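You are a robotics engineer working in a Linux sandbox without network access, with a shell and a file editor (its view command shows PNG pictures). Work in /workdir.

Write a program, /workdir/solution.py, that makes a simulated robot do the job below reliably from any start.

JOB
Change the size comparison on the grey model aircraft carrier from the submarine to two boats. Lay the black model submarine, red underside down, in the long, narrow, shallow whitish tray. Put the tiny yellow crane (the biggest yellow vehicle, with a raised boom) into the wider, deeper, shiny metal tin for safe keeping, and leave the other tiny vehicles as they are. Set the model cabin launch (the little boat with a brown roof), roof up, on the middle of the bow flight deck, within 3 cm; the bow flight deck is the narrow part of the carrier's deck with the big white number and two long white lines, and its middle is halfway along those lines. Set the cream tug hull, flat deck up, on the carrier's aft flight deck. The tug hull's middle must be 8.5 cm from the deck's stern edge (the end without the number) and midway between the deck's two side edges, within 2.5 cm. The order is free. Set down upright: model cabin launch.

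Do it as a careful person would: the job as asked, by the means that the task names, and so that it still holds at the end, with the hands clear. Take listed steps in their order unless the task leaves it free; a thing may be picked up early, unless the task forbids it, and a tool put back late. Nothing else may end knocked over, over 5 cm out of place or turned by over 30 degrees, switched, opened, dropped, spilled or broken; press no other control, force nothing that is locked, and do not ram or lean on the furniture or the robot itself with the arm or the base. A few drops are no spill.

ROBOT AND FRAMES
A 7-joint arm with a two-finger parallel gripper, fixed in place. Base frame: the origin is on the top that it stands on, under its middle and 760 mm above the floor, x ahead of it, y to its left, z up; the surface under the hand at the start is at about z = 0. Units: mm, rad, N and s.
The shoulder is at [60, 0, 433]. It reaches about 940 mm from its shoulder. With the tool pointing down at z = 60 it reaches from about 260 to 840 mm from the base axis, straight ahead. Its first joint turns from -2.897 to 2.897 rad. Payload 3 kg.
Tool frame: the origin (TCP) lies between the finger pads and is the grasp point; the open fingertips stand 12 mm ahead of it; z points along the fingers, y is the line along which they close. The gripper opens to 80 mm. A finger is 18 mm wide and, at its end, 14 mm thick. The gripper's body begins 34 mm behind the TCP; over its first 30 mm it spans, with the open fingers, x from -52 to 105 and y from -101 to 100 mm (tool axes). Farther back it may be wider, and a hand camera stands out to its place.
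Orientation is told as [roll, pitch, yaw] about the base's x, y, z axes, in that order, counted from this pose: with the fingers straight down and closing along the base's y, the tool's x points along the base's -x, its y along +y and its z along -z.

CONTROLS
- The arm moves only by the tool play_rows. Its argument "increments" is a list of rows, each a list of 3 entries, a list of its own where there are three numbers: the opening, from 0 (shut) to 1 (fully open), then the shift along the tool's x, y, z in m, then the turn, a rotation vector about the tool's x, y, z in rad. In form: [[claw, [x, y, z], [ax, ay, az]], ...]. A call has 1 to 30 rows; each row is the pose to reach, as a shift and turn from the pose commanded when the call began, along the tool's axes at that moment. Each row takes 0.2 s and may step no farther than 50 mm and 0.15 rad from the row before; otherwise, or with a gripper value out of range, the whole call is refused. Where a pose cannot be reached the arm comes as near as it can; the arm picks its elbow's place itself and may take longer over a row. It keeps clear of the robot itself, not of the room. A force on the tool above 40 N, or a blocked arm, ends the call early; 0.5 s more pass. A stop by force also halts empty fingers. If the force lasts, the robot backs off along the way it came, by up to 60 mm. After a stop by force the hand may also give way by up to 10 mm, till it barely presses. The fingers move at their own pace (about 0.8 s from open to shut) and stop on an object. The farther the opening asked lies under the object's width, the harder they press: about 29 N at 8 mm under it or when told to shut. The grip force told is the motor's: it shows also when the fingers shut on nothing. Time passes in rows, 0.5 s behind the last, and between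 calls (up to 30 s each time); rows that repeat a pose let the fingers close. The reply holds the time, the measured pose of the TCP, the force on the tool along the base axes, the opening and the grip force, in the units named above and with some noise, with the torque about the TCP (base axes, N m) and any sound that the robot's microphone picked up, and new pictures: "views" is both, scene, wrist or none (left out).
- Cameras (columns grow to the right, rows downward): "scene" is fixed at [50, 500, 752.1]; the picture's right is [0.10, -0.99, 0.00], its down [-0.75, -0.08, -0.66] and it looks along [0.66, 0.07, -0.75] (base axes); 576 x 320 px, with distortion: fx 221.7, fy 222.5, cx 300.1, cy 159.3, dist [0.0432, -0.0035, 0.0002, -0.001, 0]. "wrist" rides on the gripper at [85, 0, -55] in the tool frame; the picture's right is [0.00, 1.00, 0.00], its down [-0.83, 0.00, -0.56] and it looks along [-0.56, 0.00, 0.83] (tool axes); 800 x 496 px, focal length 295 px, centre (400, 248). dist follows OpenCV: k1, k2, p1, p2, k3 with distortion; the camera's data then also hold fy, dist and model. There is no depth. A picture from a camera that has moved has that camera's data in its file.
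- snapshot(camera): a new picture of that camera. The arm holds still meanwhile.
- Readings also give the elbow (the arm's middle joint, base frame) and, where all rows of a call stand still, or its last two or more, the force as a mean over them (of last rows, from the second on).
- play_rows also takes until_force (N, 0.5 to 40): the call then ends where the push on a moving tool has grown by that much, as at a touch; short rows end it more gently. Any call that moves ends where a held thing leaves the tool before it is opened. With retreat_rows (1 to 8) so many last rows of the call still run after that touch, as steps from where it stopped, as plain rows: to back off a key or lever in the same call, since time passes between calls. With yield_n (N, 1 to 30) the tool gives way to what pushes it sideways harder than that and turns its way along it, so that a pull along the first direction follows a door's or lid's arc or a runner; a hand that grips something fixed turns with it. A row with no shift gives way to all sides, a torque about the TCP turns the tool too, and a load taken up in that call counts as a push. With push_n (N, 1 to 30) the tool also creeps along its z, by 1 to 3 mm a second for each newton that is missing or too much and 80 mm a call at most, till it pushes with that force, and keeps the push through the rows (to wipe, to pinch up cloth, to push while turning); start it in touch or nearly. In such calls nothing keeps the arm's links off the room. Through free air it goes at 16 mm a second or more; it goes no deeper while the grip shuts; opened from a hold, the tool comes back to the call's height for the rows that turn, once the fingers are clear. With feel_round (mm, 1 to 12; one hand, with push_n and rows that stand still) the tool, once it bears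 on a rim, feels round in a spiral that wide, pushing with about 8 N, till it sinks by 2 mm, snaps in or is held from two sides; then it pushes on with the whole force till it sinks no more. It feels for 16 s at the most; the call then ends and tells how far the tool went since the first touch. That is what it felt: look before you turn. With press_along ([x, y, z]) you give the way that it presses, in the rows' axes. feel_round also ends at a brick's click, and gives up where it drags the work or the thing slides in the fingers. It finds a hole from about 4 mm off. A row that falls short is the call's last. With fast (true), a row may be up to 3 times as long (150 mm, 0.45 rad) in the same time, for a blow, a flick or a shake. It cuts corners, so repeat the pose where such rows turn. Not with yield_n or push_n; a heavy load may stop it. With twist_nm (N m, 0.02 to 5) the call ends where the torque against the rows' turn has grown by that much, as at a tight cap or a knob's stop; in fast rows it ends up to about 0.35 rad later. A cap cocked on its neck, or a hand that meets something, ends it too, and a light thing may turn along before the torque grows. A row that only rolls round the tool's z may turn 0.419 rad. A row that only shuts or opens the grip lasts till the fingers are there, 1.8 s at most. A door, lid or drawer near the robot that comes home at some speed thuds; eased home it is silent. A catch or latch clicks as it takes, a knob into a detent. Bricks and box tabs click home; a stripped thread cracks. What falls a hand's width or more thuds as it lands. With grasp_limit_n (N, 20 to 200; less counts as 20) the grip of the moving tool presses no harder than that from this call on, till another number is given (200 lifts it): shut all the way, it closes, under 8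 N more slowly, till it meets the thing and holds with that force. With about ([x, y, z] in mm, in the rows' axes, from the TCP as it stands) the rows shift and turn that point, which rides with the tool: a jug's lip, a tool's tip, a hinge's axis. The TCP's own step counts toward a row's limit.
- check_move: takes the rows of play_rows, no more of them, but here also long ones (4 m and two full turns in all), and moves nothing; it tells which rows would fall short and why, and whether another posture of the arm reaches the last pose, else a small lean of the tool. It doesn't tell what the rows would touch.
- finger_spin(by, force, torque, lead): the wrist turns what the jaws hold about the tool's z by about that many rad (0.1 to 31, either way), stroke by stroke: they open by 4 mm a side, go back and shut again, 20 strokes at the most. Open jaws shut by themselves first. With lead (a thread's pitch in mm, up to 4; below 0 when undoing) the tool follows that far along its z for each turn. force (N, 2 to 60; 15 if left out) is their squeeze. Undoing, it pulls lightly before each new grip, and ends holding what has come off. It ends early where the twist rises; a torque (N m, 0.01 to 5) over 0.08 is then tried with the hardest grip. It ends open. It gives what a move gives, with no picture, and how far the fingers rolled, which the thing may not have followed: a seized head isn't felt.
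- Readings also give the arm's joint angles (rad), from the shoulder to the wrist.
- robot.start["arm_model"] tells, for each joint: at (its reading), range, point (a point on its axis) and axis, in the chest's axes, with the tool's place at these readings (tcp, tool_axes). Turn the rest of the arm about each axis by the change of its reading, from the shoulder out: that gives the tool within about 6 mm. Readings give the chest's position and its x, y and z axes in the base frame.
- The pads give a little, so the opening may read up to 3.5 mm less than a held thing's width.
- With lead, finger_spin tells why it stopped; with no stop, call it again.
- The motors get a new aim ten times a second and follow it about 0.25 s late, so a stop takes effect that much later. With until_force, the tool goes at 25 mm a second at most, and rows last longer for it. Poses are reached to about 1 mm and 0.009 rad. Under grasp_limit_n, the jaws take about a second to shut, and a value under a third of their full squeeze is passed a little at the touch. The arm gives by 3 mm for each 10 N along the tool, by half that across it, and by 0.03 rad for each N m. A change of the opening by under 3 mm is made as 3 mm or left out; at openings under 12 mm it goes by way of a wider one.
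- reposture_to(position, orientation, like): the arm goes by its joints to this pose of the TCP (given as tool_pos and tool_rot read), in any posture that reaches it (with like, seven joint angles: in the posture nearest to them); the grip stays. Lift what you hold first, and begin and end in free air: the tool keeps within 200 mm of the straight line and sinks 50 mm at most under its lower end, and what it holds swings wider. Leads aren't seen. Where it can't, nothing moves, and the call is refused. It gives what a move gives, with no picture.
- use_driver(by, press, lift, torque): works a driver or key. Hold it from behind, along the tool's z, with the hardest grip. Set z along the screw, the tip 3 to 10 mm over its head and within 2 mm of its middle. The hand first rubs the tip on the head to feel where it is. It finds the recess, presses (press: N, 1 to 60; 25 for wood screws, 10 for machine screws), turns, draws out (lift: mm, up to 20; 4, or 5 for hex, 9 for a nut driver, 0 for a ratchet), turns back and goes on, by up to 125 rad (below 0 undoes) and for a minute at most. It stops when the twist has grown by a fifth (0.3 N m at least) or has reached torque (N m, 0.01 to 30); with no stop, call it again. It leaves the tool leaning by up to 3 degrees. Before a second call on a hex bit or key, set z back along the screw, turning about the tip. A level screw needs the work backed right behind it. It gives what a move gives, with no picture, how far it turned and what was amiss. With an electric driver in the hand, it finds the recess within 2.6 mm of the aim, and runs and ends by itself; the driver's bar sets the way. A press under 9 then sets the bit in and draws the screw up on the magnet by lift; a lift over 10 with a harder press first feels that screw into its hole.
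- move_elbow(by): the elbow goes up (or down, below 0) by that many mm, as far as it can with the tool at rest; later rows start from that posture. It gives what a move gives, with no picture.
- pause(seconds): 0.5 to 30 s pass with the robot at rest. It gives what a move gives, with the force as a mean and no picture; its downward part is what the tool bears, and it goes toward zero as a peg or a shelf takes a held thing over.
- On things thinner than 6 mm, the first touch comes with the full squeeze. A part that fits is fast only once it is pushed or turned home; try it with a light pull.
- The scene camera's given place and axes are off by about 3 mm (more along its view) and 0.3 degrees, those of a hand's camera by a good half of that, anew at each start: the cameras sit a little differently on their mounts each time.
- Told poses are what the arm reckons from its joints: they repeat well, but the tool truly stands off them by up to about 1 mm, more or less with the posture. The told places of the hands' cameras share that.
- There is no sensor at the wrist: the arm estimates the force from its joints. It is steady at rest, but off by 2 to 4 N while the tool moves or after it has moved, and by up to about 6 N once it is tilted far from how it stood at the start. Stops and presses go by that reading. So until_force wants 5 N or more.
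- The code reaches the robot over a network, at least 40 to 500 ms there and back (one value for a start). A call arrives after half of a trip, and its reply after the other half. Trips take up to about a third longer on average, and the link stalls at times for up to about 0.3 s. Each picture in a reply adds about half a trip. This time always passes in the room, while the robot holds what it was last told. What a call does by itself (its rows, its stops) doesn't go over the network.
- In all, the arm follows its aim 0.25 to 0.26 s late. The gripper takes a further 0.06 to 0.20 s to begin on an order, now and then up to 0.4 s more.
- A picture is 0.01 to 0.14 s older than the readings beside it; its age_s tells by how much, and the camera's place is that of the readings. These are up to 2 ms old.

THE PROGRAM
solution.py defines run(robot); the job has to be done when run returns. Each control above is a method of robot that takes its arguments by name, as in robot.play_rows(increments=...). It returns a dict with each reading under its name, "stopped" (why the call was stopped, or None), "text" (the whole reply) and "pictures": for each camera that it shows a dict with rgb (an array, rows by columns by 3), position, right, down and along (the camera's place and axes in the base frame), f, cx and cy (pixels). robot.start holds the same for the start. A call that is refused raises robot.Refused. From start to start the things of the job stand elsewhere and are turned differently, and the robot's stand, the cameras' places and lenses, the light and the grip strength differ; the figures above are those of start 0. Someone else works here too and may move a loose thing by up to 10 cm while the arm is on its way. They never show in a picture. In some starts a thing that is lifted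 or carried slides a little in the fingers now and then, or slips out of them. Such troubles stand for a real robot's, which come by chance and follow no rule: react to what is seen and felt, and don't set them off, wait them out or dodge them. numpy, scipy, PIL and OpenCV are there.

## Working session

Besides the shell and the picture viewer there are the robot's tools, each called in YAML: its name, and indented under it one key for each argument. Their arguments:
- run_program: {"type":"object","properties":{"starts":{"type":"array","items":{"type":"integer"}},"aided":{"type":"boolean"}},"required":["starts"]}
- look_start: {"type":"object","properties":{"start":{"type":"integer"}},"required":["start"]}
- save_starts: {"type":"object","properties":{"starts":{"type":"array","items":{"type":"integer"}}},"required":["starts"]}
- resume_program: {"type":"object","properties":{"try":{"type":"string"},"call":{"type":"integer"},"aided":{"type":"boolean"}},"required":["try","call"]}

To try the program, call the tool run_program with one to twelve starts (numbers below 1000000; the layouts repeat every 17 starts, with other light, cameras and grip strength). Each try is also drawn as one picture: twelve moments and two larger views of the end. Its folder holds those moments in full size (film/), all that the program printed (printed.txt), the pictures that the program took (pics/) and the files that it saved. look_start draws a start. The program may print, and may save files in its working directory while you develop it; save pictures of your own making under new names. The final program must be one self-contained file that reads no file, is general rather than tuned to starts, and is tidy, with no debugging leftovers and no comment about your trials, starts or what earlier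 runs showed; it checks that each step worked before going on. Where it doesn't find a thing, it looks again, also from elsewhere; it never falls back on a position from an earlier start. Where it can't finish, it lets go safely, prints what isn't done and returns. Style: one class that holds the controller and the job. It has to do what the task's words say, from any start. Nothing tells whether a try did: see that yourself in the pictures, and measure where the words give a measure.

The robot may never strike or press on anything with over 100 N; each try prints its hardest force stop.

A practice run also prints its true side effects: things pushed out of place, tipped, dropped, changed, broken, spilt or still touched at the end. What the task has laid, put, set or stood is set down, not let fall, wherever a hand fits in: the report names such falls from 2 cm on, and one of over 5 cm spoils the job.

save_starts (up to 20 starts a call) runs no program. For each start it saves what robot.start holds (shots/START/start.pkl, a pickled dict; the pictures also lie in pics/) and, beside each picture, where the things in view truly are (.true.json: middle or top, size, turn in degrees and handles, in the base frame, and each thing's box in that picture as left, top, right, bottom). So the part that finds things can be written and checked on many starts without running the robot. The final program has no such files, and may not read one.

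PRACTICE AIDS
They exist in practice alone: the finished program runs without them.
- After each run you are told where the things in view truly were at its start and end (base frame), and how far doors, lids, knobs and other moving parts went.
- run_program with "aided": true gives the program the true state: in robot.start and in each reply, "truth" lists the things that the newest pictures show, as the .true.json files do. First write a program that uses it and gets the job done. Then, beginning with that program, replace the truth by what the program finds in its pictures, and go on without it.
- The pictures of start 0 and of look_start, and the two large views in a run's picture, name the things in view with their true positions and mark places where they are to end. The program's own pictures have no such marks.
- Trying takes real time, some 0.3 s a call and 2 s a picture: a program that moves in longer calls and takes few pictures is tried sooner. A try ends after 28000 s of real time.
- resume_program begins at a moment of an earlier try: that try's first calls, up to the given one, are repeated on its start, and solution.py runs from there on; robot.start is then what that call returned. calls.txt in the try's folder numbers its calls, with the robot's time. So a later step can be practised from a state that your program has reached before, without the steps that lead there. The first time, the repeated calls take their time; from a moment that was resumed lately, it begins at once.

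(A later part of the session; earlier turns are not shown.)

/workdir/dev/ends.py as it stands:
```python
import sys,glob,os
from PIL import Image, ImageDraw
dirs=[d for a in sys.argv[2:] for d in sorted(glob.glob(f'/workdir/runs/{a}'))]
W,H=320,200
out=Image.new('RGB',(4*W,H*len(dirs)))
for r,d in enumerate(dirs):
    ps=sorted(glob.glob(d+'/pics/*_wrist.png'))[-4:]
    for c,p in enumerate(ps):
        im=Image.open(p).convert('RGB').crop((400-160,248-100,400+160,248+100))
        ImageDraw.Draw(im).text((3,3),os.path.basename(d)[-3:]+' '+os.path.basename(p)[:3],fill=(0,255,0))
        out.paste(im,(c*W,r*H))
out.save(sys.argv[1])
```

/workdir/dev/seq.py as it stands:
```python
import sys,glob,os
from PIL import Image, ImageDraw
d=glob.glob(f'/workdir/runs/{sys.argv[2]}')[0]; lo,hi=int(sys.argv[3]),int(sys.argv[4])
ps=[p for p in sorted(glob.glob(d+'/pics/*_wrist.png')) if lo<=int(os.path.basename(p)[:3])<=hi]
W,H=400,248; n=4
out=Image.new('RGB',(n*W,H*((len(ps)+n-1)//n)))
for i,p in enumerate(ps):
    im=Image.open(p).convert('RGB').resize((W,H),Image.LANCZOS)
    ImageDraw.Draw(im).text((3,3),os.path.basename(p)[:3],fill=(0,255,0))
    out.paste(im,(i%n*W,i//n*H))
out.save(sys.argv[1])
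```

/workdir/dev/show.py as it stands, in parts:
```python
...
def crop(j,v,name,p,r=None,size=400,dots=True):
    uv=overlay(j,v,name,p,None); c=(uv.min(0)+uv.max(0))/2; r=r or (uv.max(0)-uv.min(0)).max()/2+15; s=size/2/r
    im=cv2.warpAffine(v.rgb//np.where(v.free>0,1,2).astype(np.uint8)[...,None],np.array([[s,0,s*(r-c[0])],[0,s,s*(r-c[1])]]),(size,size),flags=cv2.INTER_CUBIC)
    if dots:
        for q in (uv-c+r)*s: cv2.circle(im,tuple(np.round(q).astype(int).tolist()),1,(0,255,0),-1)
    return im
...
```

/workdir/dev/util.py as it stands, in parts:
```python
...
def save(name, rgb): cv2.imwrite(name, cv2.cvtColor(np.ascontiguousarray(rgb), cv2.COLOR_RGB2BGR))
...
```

View /tmp/e1.png

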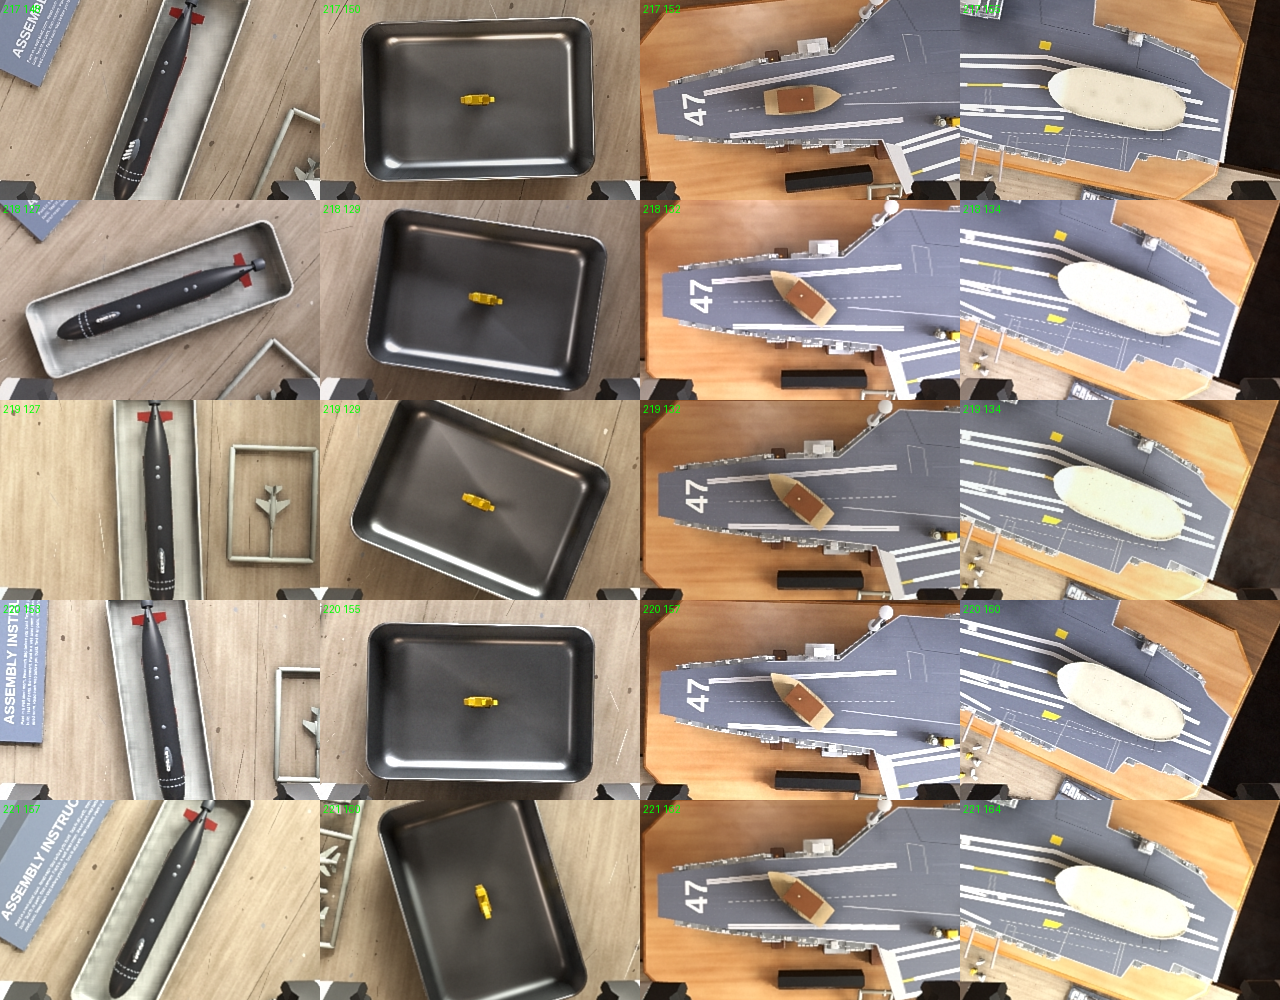

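View /tmp/e2.png

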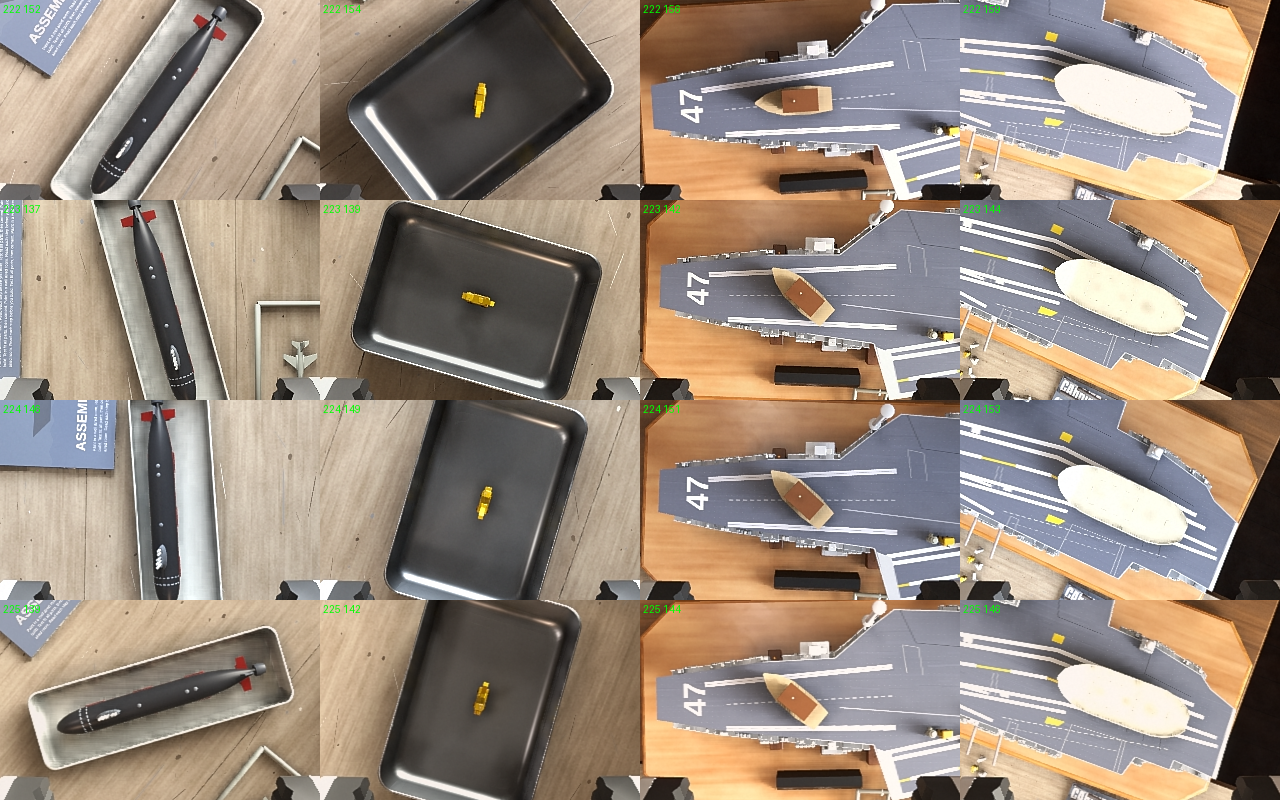

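```bash
cd /workdir/dev; ls ../runs/038_start217/pics/*_wrist.png | xargs -n1 basename | cut -c1-3 | tr '\n' ' '; echo; ls ../runs/038_start224/pics/*_wrist.png | xargs -n1 basename | cut -c1-3 | tr '\n' ' '; python seq.py /tmp/s1.png 038_start217 12 62; python seq.py /tmp/s2.png 038_start224 12 66
```

```text
000 002 005 007 010 013 016 019 022 025 028 031 034 037 039 044 056 067 069 072 077 079 081 086 095 097 099 103 105 108 112 121 123 125 128 131 133 138 146 148 150 152 155 
000 002 005 007 010 013 016 019 022 025 028 031 034 037 040 045 056 066 069 072 075 078 080 085 093 095 098 102 104 106 111 119 121 124 127 129 132 136 144 146 149 151 153 
```

View /tmp/s1.png

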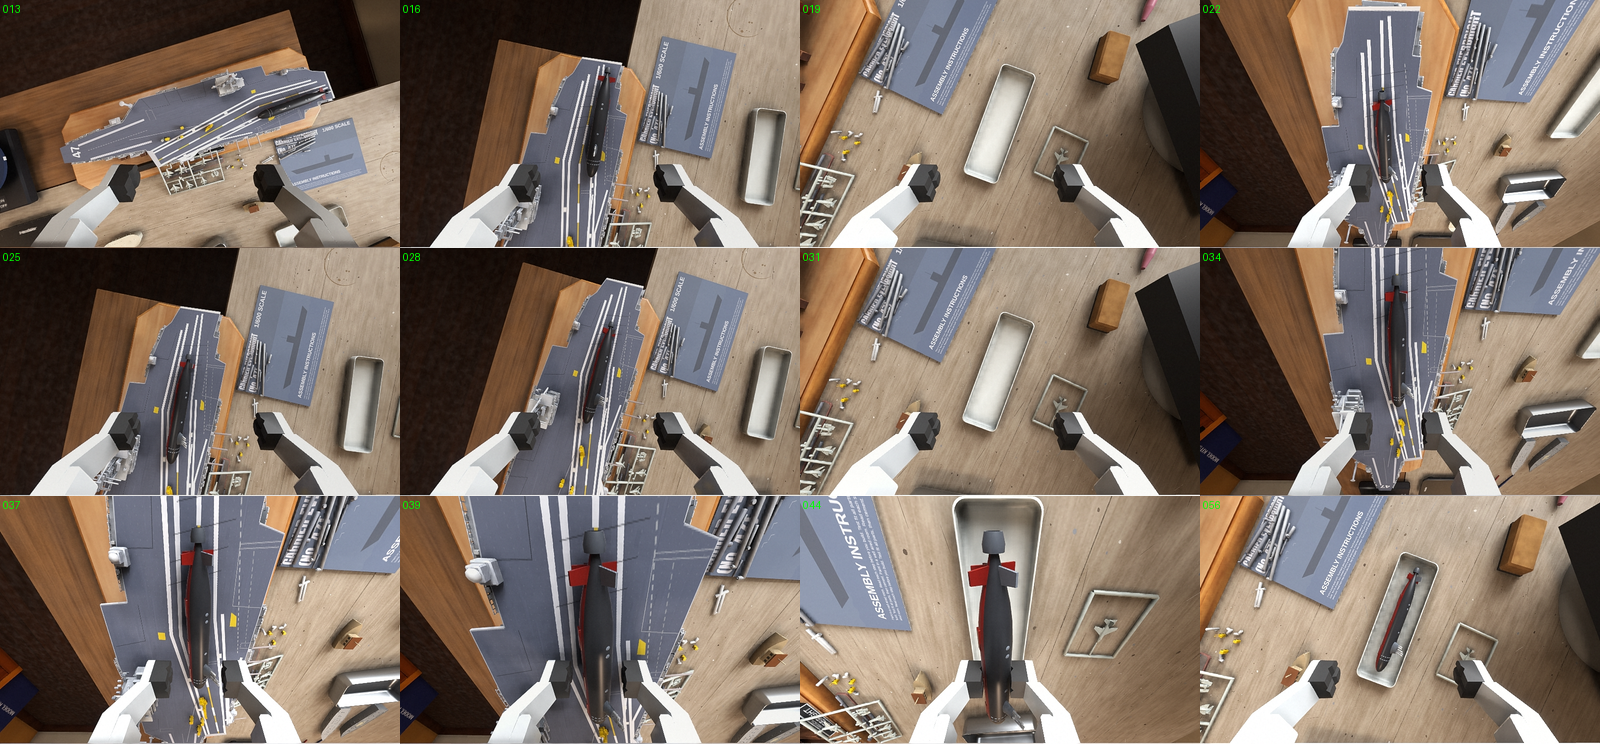

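```bash
cd /workdir; python - <<'E'
from PIL import Image
out=Image.new('RGB',(1500,900))
for i,(r,p) in enumerate([('038_start217','056'),('038_start217','146'),('038_start224','056'),('038_start224','144'),('038_start220','151')]):
    import glob
    f=f'runs/{r}/pics/{p}_wrist.png'
    try: im=Image.open(f).convert('RGB').crop((340,88,460,408)).resize((300,800),Image.LANCZOS)
    except Exception as e: print(e); continue
    out.paste(im,(i*300,0))
out.crop((0,0,1500,800)).save('/tmp/z.png')
E
ls runs/038_start220/pics/*_wrist.png | tail -7
```

```text
[Errno 2] No such file or directory: 'runs/038_start220/pics/151_wrist.png'
runs/038_start220/pics/138_wrist.png
runs/038_start220/pics/142_wrist.png
runs/038_start220/pics/150_wrist.png
runs/038_start220/pics/153_wrist.png
runs/038_start220/pics/155_wrist.png
runs/038_start220/pics/157_wrist.png
runs/038_start220/pics/160_wrist.png
```

View /tmp/z.png

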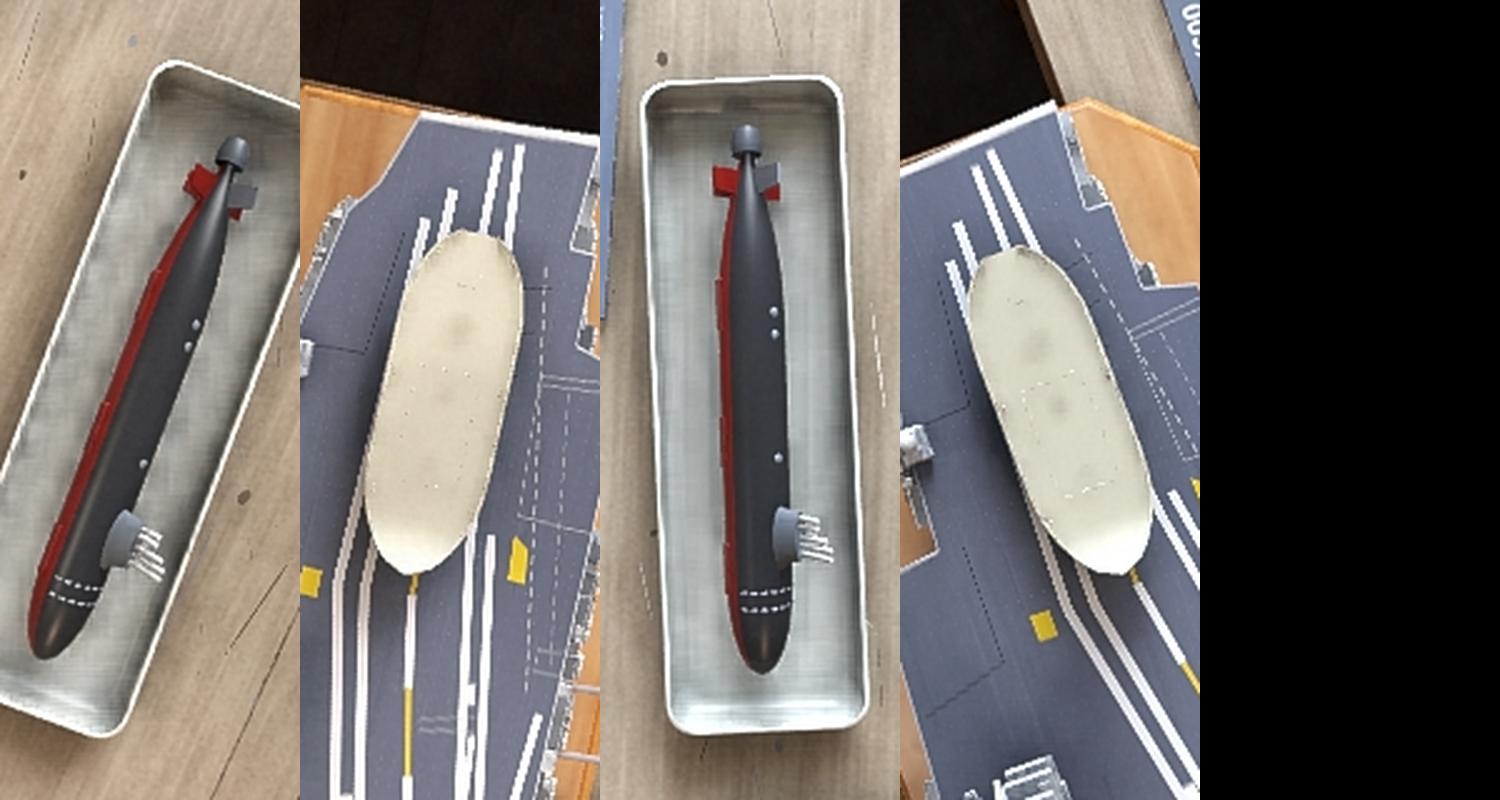

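```bash
cd /workdir; python - <<'E'
from PIL import Image
out=Image.new('RGB',(1200,800))
for i,(r,p) in enumerate([('038_start217','148'),('038_start224','146'),('038_start220','153')]):
    im=Image.open(f'runs/{r}/pics/{p}_wrist.png').convert('RGB').crop((330,108,470,388)).resize((400,800),Image.LANCZOS)
    out.paste(im,(i*400,0))
out.save('/tmp/z.png')
E
```

```text
(no output)
```

View /tmp/z.png

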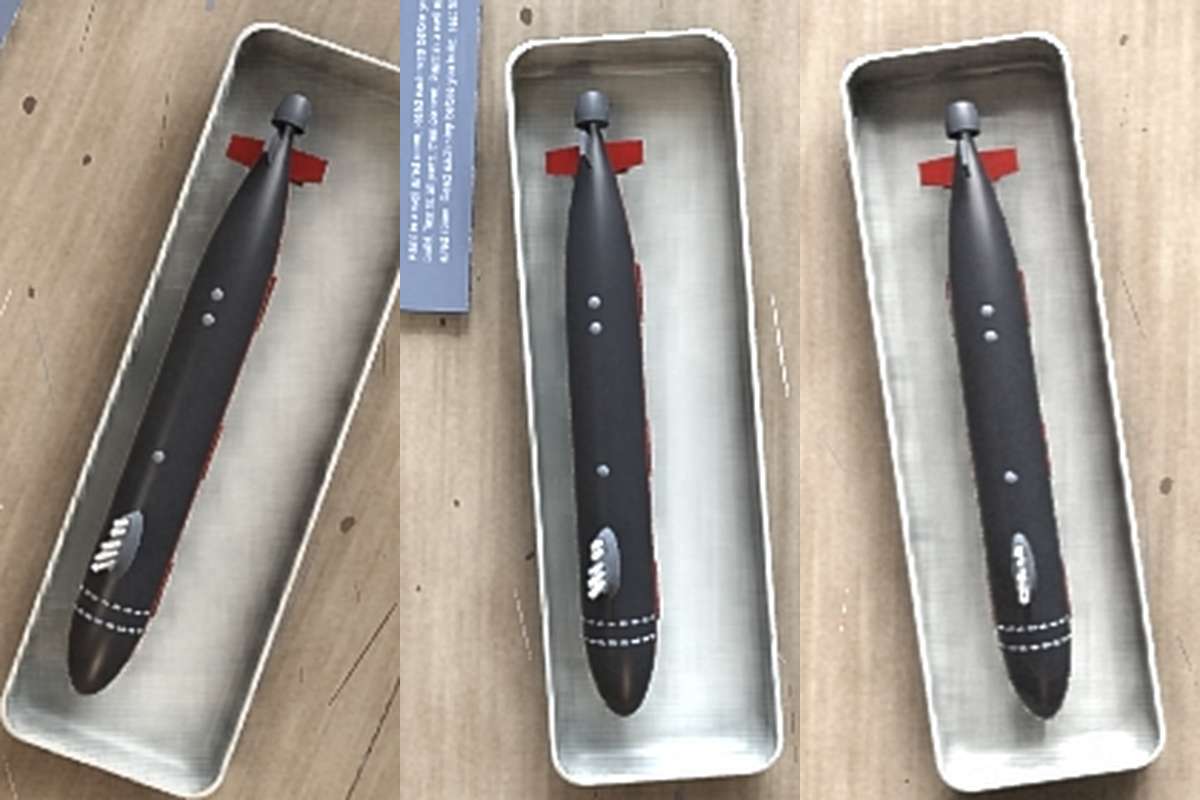

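run_program:
  starts: [226,227,228,229,230,231,232,233]

```text
start 226: the program ran to its end; ended at 284 s after 135 calls; force stops 0; side effects: none; picture: runs/039_start226/film.png
truly, at the start (base frame, mm): model submarine middle [590.0, -286.0, 99.0], turned -132.0 degrees; weighing tray top [310.0, -75.0, 1.0], turned 54.0 degrees; tiny crash crane middle [716.0, -166.0, 92.0], turned -135.0 degrees; offcut tin middle [537.0, 152.0, 14.0], turned -45.0 degrees; model cabin launch middle [363.0, -128.0, 16.0], turned -135.0 degrees; bow flight deck top [871.0, -51.0, 82.0], turned -135.0 degrees; tug hull middle [748.0, 218.0, 10.0], turned -130.0 degrees; aft flight deck top [603.0, -299.0, 82.0], turned -135.0 degrees; sprue corner middle [537.0, -166.0, 2.0], turned -135.0 degrees; short light pinned offcut middle [496.0, -212.0, 4.0], turned -135.0 degrees; long light runner with a long branch middle [483.0, -219.0, 5.0], turned -135.0 degrees; thin dark sprue rod middle [479.0, -217.0, 4.0], turned -135.0 degrees; dark T-shaped runner middle [513.0, -223.0, 5.0], turned -135.0 degrees; stubby thick light offcut middle [461.0, -231.0, 5.0], turned -135.0 degrees; long light runner with a short branch middle [486.0, -232.0, 5.0], turned -135.0 degrees; thin dark sprue rod middle [467.0, -235.0, 4.0], turned -132.0 degrees
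truly, at the end (base frame, mm): model submarine middle [294.0, -61.0, 21.0], turned 41.0 degrees; weighing tray top [287.0, -60.0, 1.0], turned 42.0 degrees; offcut tin middle [537.0, 152.0, 14.0], turned -45.0 degrees; model cabin launch middle [873.0, -50.0, 98.0], turned 46.0 degrees; bow flight deck top [871.0, -51.0, 82.0], turned -135.0 degrees; tug hull middle [602.0, -300.0, 92.0], turned -134.0 degrees; aft flight deck top [604.0, -300.0, 82.0], turned -135.0 degrees; short dark pinned offcut middle [539.0, -220.0, 4.0], turned -135.0 degrees; thick dark runner with an end pin middle [508.0, -242.0, 5.0], turned -135.0 degrees; dark T-shaped runner middle [513.0, -223.0, 5.0], turned -135.0 degrees; very thin light sprue rod middle [501.0, -227.0, 4.0], turned -135.0 degrees; long light runner with a short branch middle [486.0, -232.0, 5.0], turned -135.0 degrees; light runner with three pins middle [476.0, -256.0, 5.0], turned -135.0 degrees; plain light sprue rod middle [474.0, -275.0, 4.0], turned -135.0 degrees; short light pinned offcut middle [496.0, -212.0, 4.0], turned -135.0 degrees; long light runner with a long branch middle [483.0, -219.0, 5.0], turned -135.0 degrees
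truly, parts that move: booklet cover turns from 0 (shut) to 180 (open) degrees: -0 at the start, -0 to -0 on the way, -0 at the end; turntable platter turns from 0 (shut) to 360 (open) degrees: -0 at the start, -0 to -0 on the way, -0 at the end; kitchen scale tare button slides from 0 (shut) to 2 (open) mm: -0 at the start, -0 to -0 on the way, -0 at the end
submarine: it does not show where it was
submarine: it slipped out of the fingers
Done: submarine in the tray, crane in the tin, launch on the bow deck, tug hull on the aft deck.

start 227: the program ran to its end; ended at 265 s after 117 calls; force stops 0; side effects: none; picture: runs/039_start227/film.png
truly, at the start (base frame, mm): model submarine middle [619.0, 265.0, 99.0], turned -87.0 degrees; weighing tray top [310.0, 200.0, 1.0], turned -90.0 degrees; tiny crash crane middle [623.0, 438.0, 92.0], turned -90.0 degrees; offcut tin middle [343.0, 457.0, 14.0], turned -110.0 degrees; model cabin launch middle [233.0, 551.0, 16.0], turned -90.0 degrees; bow flight deck top [652.0, 630.0, 82.0], turned -90.0 degrees; tug hull middle [371.0, 650.0, 10.0], turned -85.0 degrees; aft flight deck top [638.0, 265.0, 82.0], turned -90.0 degrees; tiny jet middle [190.0, 272.0, 4.0], turned -90.0 degrees; spare runner middle [190.0, 270.0, 2.0], turned -90.0 degrees; weighing tray middle [310.0, 200.0, 7.0], turned -90.0 degrees; tiny folded-wing radar plane middle [505.0, 453.0, 12.0], turned -90.0 degrees; sprue corner middle [497.0, 313.0, 2.0], turned -90.0 degrees; tiny narrow delta jet middle [497.0, 486.0, 9.0], turned -90.0 degrees; tiny wide-winged bomber middle [548.0, 470.0, 28.0], turned -90.0 degrees; long light runner with a long branch middle [497.0, 236.0, 5.0], turned -90.0 degrees
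truly, at the end (base frame, mm): model submarine middle [310.0, 200.0, 21.0], turned -90.0 degrees; weighing tray top [310.0, 200.0, 1.0], turned -90.0 degrees; tiny crash crane middle [344.0, 458.0, 14.0], turned -134.0 degrees; offcut tin middle [343.0, 457.0, 14.0], turned -110.0 degrees; tug hull middle [639.0, 265.0, 92.0], turned -90.0 degrees; aft flight deck top [638.0, 265.0, 82.0], turned -90.0 degrees; thick dark runner with an end pin middle [531.0, 238.0, 5.0], turned -90.0 degrees; short dark pinned offcut middle [537.0, 275.0, 4.0], turned -90.0 degrees; dark T-shaped runner middle [521.0, 255.0, 5.0], turned -90.0 degrees; very thin light sprue rod middle [514.0, 244.0, 4.0], turned -90.0 degrees; plain light sprue rod middle [529.0, 191.0, 4.0], turned -90.0 degrees; light runner with three pins middle [518.0, 205.0, 5.0], turned -90.0 degrees; long light runner with a short branch middle [508.0, 230.0, 5.0], turned -90.0 degrees; short light pinned offcut middle [500.0, 250.0, 4.0], turned -90.0 degrees; long light runner with a long branch middle [497.0, 236.0, 5.0], turned -90.0 degrees; short thin dark sprue rod middle [498.0, 277.0, 4.0], turned -90.0 degrees
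truly, parts that move: dial turns from 0 (shut) to 355 (open) degrees: 0 at the start, 0 to 0 on the way, 0 at the end; booklet cover turns from 0 (shut) to 180 (open) degrees: -0 at the start, -0 to -0 on the way, -0 at the end; turntable platter turns from 0 (shut) to 360 (open) degrees: -0 at the start, -0 to -0 on the way, -0 at the end; kitchen scale tare button slides from 0 (shut) to 2 (open) mm: -0 at the start, -0 to -0 on the way, -0 at the end
Done: submarine in the tray, crane in the tin, launch on the bow deck, tug hull on the aft deck.

start 228: the program ran to its end; ended at 286 s after 138 calls; force stops 0; side effects: none; picture: runs/039_start228/film.png
truly, at the start (base frame, mm): model submarine middle [619.0, 215.0, 99.0], turned -87.0 degrees; weighing tray top [290.0, 170.0, 1.0], turned -88.0 degrees; tiny crash crane middle [623.0, 388.0, 92.0], turned -90.0 degrees; offcut tin middle [207.0, 454.0, 14.0], turned -82.0 degrees; model cabin launch middle [456.0, 281.0, 16.0], turned -90.0 degrees; bow flight deck top [652.0, 580.0, 82.0], turned -90.0 degrees; tug hull middle [401.0, 545.0, 10.0], turned -85.0 degrees; aft flight deck top [638.0, 215.0, 82.0], turned -90.0 degrees; frigate hull middle [180.0, 640.0, 9.0], turned -93.0 degrees; destroyer hull middle [250.0, 650.0, 9.0], turned -78.0 degrees; tiny jet middle [190.0, 222.0, 4.0], turned -90.0 degrees; spare runner middle [190.0, 220.0, 2.0], turned -90.0 degrees; tiny short-winged fighter middle [498.0, 474.0, 8.0], turned -90.0 degrees; tiny wide delta jet middle [500.0, 510.0, 8.0], turned -90.0 degrees; tiny narrow delta jet middle [497.0, 436.0, 9.0], turned -90.0 degrees; tiny folded-wing radar plane middle [505.0, 403.0, 12.0], turned -90.0 degrees
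truly, at the end (base frame, mm): model submarine middle [294.0, 170.0, 21.0], turned -88.0 degrees; weighing tray top [290.0, 170.0, 1.0], turned -88.0 degrees; offcut tin middle [207.0, 454.0, 14.0], turned -82.0 degrees; model cabin launch middle [649.0, 575.0, 98.0], turned -130.0 degrees; bow flight deck top [652.0, 580.0, 82.0], turned -90.0 degrees; tug hull middle [638.0, 215.0, 92.0], turned -90.0 degrees; aft flight deck top [638.0, 215.0, 82.0], turned -90.0 degrees; short dark pinned offcut middle [537.0, 225.0, 4.0], turned -90.0 degrees; thick dark runner with an end pin middle [531.0, 188.0, 5.0], turned -90.0 degrees; dark T-shaped runner middle [521.0, 205.0, 5.0], turned -90.0 degrees; very thin light sprue rod middle [514.0, 194.0, 4.0], turned -90.0 degrees; plain light sprue rod middle [529.0, 141.0, 4.0], turned -90.0 degrees; light runner with three pins middle [518.0, 155.0, 5.0], turned -90.0 degrees; long light runner with a short branch middle [508.0, 180.0, 5.0], turned -90.0 degrees; short light pinned offcut middle [500.0, 200.0, 4.0], turned -90.0 degrees; long light runner with a long branch middle [497.0, 186.0, 5.0], turned -90.0 degrees
truly, parts that move: dial turns from 0 (shut) to 355 (open) degrees: 0 at the start, 0 to 0 on the way, 0 at the end; booklet cover turns from 0 (shut) to 180 (open) degrees: -0 at the start, -0 to -0 on the way, -0 at the end
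submarine: it does not show where it was
Done: submarine in the tray, crane in the tin, launch on the bow deck, tug hull on the aft deck.

start 229: the program ran to its end; ended at 255 s after 110 calls; force stops 0; side effects: none; picture: runs/039_start229/film.png
truly, at the start (base frame, mm): model submarine middle [625.0, -250.0, 99.0], turned -132.0 degrees; weighing tray top [402.0, -52.0, 1.0], turned 62.0 degrees; tiny crash crane middle [751.0, -131.0, 92.0], turned -135.0 degrees; offcut tin middle [668.0, 141.0, 14.0], turned -60.0 degrees; model cabin launch middle [587.0, -20.0, 16.0], turned -135.0 degrees; bow flight deck top [907.0, -15.0, 82.0], turned -135.0 degrees; tug hull middle [798.0, 268.0, 10.0], turned -130.0 degrees; aft flight deck top [639.0, -264.0, 82.0], turned -135.0 degrees; weighing tray middle [402.0, -52.0, 7.0], turned 62.0 degrees; thin dark sprue rod middle [514.0, -181.0, 4.0], turned -135.0 degrees; long light runner with a long branch middle [519.0, -184.0, 5.0], turned -135.0 degrees; short light pinned offcut middle [531.0, -177.0, 4.0], turned -135.0 degrees; stubby thick light offcut middle [497.0, -196.0, 5.0], turned -135.0 degrees; sprue corner middle [572.0, -130.0, 2.0], turned -135.0 degrees; thin dark sprue rod middle [503.0, -200.0, 4.0], turned -132.0 degrees; long light runner with a short branch middle [522.0, -197.0, 5.0], turned -135.0 degrees
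truly, at the end (base frame, mm): model submarine middle [401.0, -53.0, 21.0], turned -119.0 degrees; weighing tray top [402.0, -52.0, 1.0], turned 61.0 degrees; tiny crash crane middle [668.0, 141.0, 14.0], turned -85.0 degrees; offcut tin middle [668.0, 141.0, 14.0], turned -60.0 degrees; model cabin launch middle [910.0, -16.0, 98.0], turned 5.0 degrees; bow flight deck top [907.0, -15.0, 82.0], turned -135.0 degrees; tug hull middle [638.0, -264.0, 92.0], turned -135.0 degrees; aft flight deck top [639.0, -264.0, 82.0], turned -135.0 degrees; short dark pinned offcut middle [574.0, -185.0, 4.0], turned -135.0 degrees; thick dark runner with an end pin middle [543.0, -207.0, 5.0], turned -135.0 degrees; dark T-shaped runner middle [549.0, -187.0, 5.0], turned -135.0 degrees; very thin light sprue rod middle [536.0, -191.0, 4.0], turned -135.0 degrees; plain light sprue rod middle [509.0, -239.0, 4.0], turned -135.0 degrees; light runner with three pins middle [511.0, -221.0, 5.0], turned -135.0 degrees; long light runner with a short branch middle [522.0, -197.0, 5.0], turned -135.0 degrees; short light pinned offcut middle [531.0, -177.0, 4.0], turned -135.0 degrees
truly, parts that move: booklet cover turns from 0 (shut) to 180 (open) degrees: -0 at the start, -0 to -0 on the way, -0 at the end; kitchen scale tare button slides from 0 (shut) to 2 (open) mm: -0 at the start, -0 to -0 on the way, -0 at the end
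Done: submarine in the tray, crane in the tin, launch on the bow deck, tug hull on the aft deck.

start 230: the program ran to its end; ended at 248 s after 128 calls; force stops 0; side effects: none; picture: runs/039_start230/film.png
truly, at the start (base frame, mm): model submarine middle [619.0, 265.0, 99.0], turned -87.0 degrees; weighing tray top [265.0, 287.0, 1.0], turned -90.0 degrees; tiny crash crane middle [623.0, 438.0, 92.0], turned -90.0 degrees; offcut tin middle [376.0, 374.0, 14.0], turned -63.0 degrees; model cabin launch middle [456.0, 505.0, 16.0], turned -90.0 degrees; bow flight deck top [652.0, 630.0, 82.0], turned -90.0 degrees; tug hull middle [384.0, 697.0, 10.0], turned -85.0 degrees; aft flight deck top [638.0, 265.0, 82.0], turned -90.0 degrees; plain light sprue rod middle [529.0, 190.0, 4.0], turned -90.0 degrees; light runner with three pins middle [518.0, 205.0, 5.0], turned -90.0 degrees; booklet cover middle [464.0, 180.0, 3.0], turned to -0.0 degrees (shut 0.0, open 180.0); stubby thick light offcut middle [490.0, 212.0, 5.0], turned -90.0 degrees; thin dark sprue rod middle [497.0, 214.0, 4.0], turned -87.0 degrees; instruction booklet middle [464.0, 180.0, 1.0], turned -91.0 degrees; long light runner with a short branch middle [508.0, 230.0, 5.0], turned -90.0 degrees; thick dark runner with an end pin middle [531.0, 238.0, 5.0], turned -90.0 degrees
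truly, at the end (base frame, mm): model submarine middle [266.0, 287.0, 21.0], turned -90.0 degrees; weighing tray top [265.0, 287.0, 1.0], turned -90.0 degrees; tiny crash crane middle [376.0, 375.0, 14.0], turned -87.0 degrees; offcut tin middle [376.0, 374.0, 14.0], turned -63.0 degrees; model cabin launch middle [655.0, 633.0, 98.0], turned 51.0 degrees; bow flight deck top [652.0, 630.0, 82.0], turned -90.0 degrees; tug hull middle [637.0, 266.0, 92.0], turned -90.0 degrees; aft flight deck top [638.0, 265.0, 82.0], turned -90.0 degrees; thick dark runner with an end pin middle [531.0, 238.0, 5.0], turned -90.0 degrees; short dark pinned offcut middle [537.0, 275.0, 4.0], turned -90.0 degrees; dark T-shaped runner middle [521.0, 255.0, 5.0], turned -90.0 degrees; very thin light sprue rod middle [514.0, 243.0, 4.0], turned -90.0 degrees; plain light sprue rod middle [529.0, 190.0, 4.0], turned -90.0 degrees; light runner with three pins middle [518.0, 205.0, 5.0], turned -90.0 degrees; long light runner with a short branch middle [508.0, 230.0, 5.0], turned -90.0 degrees; short light pinned offcut middle [500.0, 250.0, 4.0], turned -90.0 degrees
truly, parts that move: booklet cover turns from 0 (shut) to 180 (open) degrees: -0 at the start, -0 to -0 on the way, -0 at the end; dial turns from 0 (shut) to 355 (open) degrees: 0 at the start, 0 to 0 on the way, 0 at the end; kitchen scale tare button slides from 0 (shut) to 2 (open) mm: -0 at the start, -0 to -0 on the way, -0 at the end
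Done: submarine in the tray, crane in the tin, launch on the bow deck, tug hull on the aft deck.

start 231: the program ran to its end; ended at 259 s after 109 calls; force stops 0; side effects: none; picture: runs/039_start231/film.png
truly, at the start (base frame, mm): model submarine middle [619.0, 265.0, 99.0], turned -87.0 degrees; weighing tray top [317.0, 205.0, 1.0], turned 83.0 degrees; tiny crash crane middle [623.0, 438.0, 92.0], turned -90.0 degrees; offcut tin middle [253.0, 411.0, 14.0], turned 100.0 degrees; model cabin launch middle [216.0, 546.0, 16.0], turned -90.0 degrees; bow flight deck top [652.0, 630.0, 82.0], turned -90.0 degrees; tug hull middle [331.0, 642.0, 10.0], turned -85.0 degrees; aft flight deck top [638.0, 265.0, 82.0], turned -90.0 degrees; booklet cover middle [464.0, 180.0, 3.0], turned to -0.0 degrees (shut 0.0, open 180.0); plain light sprue rod middle [529.0, 190.0, 4.0], turned -90.0 degrees; light runner with three pins middle [518.0, 205.0, 5.0], turned -90.0 degrees; stubby thick light offcut middle [490.0, 212.0, 5.0], turned -90.0 degrees; dial middle [520.0, -160.0, 48.0], turned to 0.0 degrees (shut 0.0, open 355.0); thin dark sprue rod middle [497.0, 214.0, 4.0], turned -87.0 degrees; long light runner with a short branch middle [508.0, 230.0, 5.0], turned -90.0 degrees; thin dark sprue rod middle [492.0, 235.0, 4.0], turned -90.0 degrees
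truly, at the end (base frame, mm): model submarine middle [318.0, 206.0, 21.0], turned -97.0 degrees; weighing tray top [318.0, 205.0, 1.0], turned 83.0 degrees; offcut tin middle [253.0, 411.0, 14.0], turned 100.0 degrees; model cabin launch middle [654.0, 631.0, 98.0], turned 50.0 degrees; bow flight deck top [650.0, 631.0, 82.0], turned -90.0 degrees; tug hull middle [636.0, 263.0, 92.0], turned -89.0 degrees; aft flight deck top [639.0, 266.0, 82.0], turned -90.0 degrees; thick dark runner with an end pin middle [531.0, 238.0, 5.0], turned -90.0 degrees; short dark pinned offcut middle [537.0, 275.0, 4.0], turned -90.0 degrees; dark T-shaped runner middle [521.0, 255.0, 5.0], turned -90.0 degrees; very thin light sprue rod middle [514.0, 243.0, 4.0], turned -90.0 degrees; plain light sprue rod middle [529.0, 190.0, 4.0], turned -90.0 degrees; light runner with three pins middle [518.0, 205.0, 5.0], turned -90.0 degrees; long light runner with a short branch middle [508.0, 230.0, 5.0], turned -90.0 degrees; short light pinned offcut middle [500.0, 250.0, 4.0], turned -90.0 degrees; long light runner with a long branch middle [497.0, 236.0, 5.0], turned -90.0 degrees
truly, parts that move: booklet cover turns from 0 (shut) to 180 (open) degrees: -0 at the start, -0 to -0 on the way, -0 at the end; dial turns from 0 (shut) to 355 (open) degrees: 0 at the start, 0 to 0 on the way, 0 at the end; kitchen scale tare button slides from 0 (shut) to 2 (open) mm: -0 at the start, -0 to -0 on the way, -0 at the end
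Done: submarine in the tray, crane in the tin, launch on the bow deck, tug hull on the aft deck.

start 232: the program ran to its end; ended at 209 s after 109 calls; force stops 0; side effects: none; picture: runs/039_start232/film.png
truly, at the start (base frame, mm): model submarine middle [619.0, 215.0, 99.0], turned -87.0 degrees; weighing tray top [326.0, 235.0, 1.0], turned 90.0 degrees; tiny crash crane middle [623.0, 388.0, 92.0], turned -90.0 degrees; offcut tin middle [389.0, 461.0, 14.0], turned -12.0 degrees; model cabin launch middle [429.0, 291.0, 16.0], turned -90.0 degrees; bow flight deck top [652.0, 580.0, 82.0], turned -90.0 degrees; tug hull middle [427.0, 704.0, 10.0], turned -85.0 degrees; aft flight deck top [638.0, 215.0, 82.0], turned -90.0 degrees; weighing tray middle [326.0, 235.0, 7.0], turned 90.0 degrees; sprue corner middle [497.0, 263.0, 2.0], turned -90.0 degrees; tiny folded-wing radar plane middle [505.0, 403.0, 12.0], turned -90.0 degrees; sprue stub middle [508.0, 365.0, 2.0], turned -90.0 degrees; tiny narrow delta jet middle [497.0, 436.0, 9.0], turned -90.0 degrees; short light pinned offcut middle [500.0, 200.0, 4.0], turned -90.0 degrees; thin dark sprue rod middle [492.0, 185.0, 4.0], turned -90.0 degrees; long light runner with a long branch middle [497.0, 186.0, 5.0], turned -90.0 degrees
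truly, at the end (base frame, mm): model submarine middle [326.0, 236.0, 21.0], turned -90.0 degrees; weighing tray top [326.0, 235.0, 1.0], turned 90.0 degrees; tiny crash crane middle [388.0, 460.0, 14.0], turned -38.0 degrees; offcut tin middle [389.0, 461.0, 14.0], turned -12.0 degrees; model cabin launch middle [654.0, 581.0, 98.0], turned 50.0 degrees; bow flight deck top [652.0, 580.0, 82.0], turned -90.0 degrees; tug hull middle [639.0, 215.0, 92.0], turned -90.0 degrees; aft flight deck top [638.0, 215.0, 82.0], turned -90.0 degrees; short dark pinned offcut middle [537.0, 225.0, 4.0], turned -90.0 degrees; thick dark runner with an end pin middle [531.0, 188.0, 5.0], turned -90.0 degrees; dark T-shaped runner middle [521.0, 205.0, 5.0], turned -90.0 degrees; very thin light sprue rod middle [514.0, 194.0, 4.0], turned -90.0 degrees; light runner with three pins middle [518.0, 155.0, 5.0], turned -90.0 degrees; long light runner with a short branch middle [508.0, 180.0, 5.0], turned -90.0 degrees; plain light sprue rod middle [529.0, 141.0, 4.0], turned -90.0 degrees; short light pinned offcut middle [500.0, 200.0, 4.0], turned -90.0 degrees
truly, parts that move: dial turns from 0 (shut) to 355 (open) degrees: 0 at the start, 0 to 0 on the way, 0 at the end; booklet cover turns from 0 (shut) to 180 (open) degrees: -0 at the start, -0 to -0 on the way, -0 at the end; kitchen scale tare button slides from 0 (shut) to 2 (open) mm: -0 at the start, -0 to -0 on the way, -0 at the end; turntable switch slides from 0 (shut) to 10 (open) mm: 0 at the start, 0 to 0 on the way, 0 at the end
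Done: submarine in the tray, crane in the tin, launch on the bow deck, tug hull on the aft deck.

start 233: the program ran to its end; ended at 231 s after 109 calls; force stops 0; side effects: none; picture: runs/039_start233/film.png
truly, at the start (base frame, mm): model submarine middle [619.0, 215.0, 99.0], turned -87.0 degrees; weighing tray top [310.0, 150.0, 1.0], turned -90.0 degrees; tiny crash crane middle [623.0, 388.0, 92.0], turned -90.0 degrees; offcut tin middle [387.0, 528.0, 14.0], turned -8.0 degrees; model cabin launch middle [215.0, 434.0, 16.0], turned -90.0 degrees; bow flight deck top [652.0, 580.0, 82.0], turned -90.0 degrees; tug hull middle [366.0, 684.0, 10.0], turned -85.0 degrees; aft flight deck top [638.0, 215.0, 82.0], turned -90.0 degrees; frigate hull middle [180.0, 640.0, 9.0], turned -93.0 degrees; destroyer hull middle [250.0, 650.0, 9.0], turned -78.0 degrees
truly, at the end (base frame, mm): model submarine middle [310.0, 150.0, 21.0], turned -90.0 degrees; weighing tray top [310.0, 150.0, 1.0], turned -90.0 degrees; tiny crash crane middle [386.0, 530.0, 14.0], turned -32.0 degrees; offcut tin middle [387.0, 528.0, 14.0], turned -8.0 degrees; tug hull middle [635.0, 214.0, 92.0], turned -90.0 degrees; aft flight deck top [638.0, 215.0, 82.0], turned -90.0 degrees; short dark pinned offcut middle [537.0, 225.0, 4.0], turned -90.0 degrees; thick dark runner with an end pin middle [531.0, 188.0, 5.0], turned -90.0 degrees; dark T-shaped runner middle [521.0, 205.0, 5.0], turned -90.0 degrees; very thin light sprue rod middle [514.0, 193.0, 4.0], turned -90.0 degrees; long light runner with a short branch middle [508.0, 180.0, 5.0], turned -90.0 degrees; light runner with three pins middle [518.0, 155.0, 5.0], turned -90.0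 degrees; plain light sprue rod middle [529.0, 140.0, 4.0], turned -90.0 degrees; short light pinned offcut middle [500.0, 200.0, 4.0], turned -90.0 degrees; long light runner with a long branch middle [497.0, 186.0, 5.0], turned -90.0 degrees; short thin dark sprue rod middle [498.0, 227.0, 4.0], turned -90.0 degrees
truly, parts that move: dial turns from 0 (shut) to 355 (open) degrees: 0 at the start, 0 to 0 on the way, 0 at the end; booklet cover turns from 0 (shut) to 180 (open) degrees: -0 at the start, -0 to -0 on the way, -0 at the end; turntable platter turns from 0 (shut) to 360 (open) degrees: -0 at the start, -0 to -0 on the way, -0 at the end; kitchen scale tare button slides from 0 (shut) to 2 (open) mm: -0 at the start, -0 to -0 on the way, -0 at the end
Done: submarine in the tray, crane in the tin, launch on the bow deck, tug hull on the aft deck.
```

```bash
cd /workdir/dev; python ends.py /tmp/e1.png '039_start22[6-9]' '039_start23[0-3]'; cat ../runs/039_start226/printed.txt; ls ../runs/039_start226/pics/*_wrist.png | xargs -n1 basename | cut -c1-3 | tr '\n' ' '; python seq.py /tmp/s1.png 039_start226 14 90
```

```text
submarine: it does not show where it was
submarine: it slipped out of the fingers
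Done: submarine in the tray, crane in the tin, launch on the bow deck, tug hull on the aft deck.
000 002 005 007 009 012 015 018 021 024 027 030 033 038 041 043 050 052 055 061 071 074 076 081 083 085 090 099 102 104 108 110 112 118 129 131 133 137 139 141 146 153 156 158 160 162 
```

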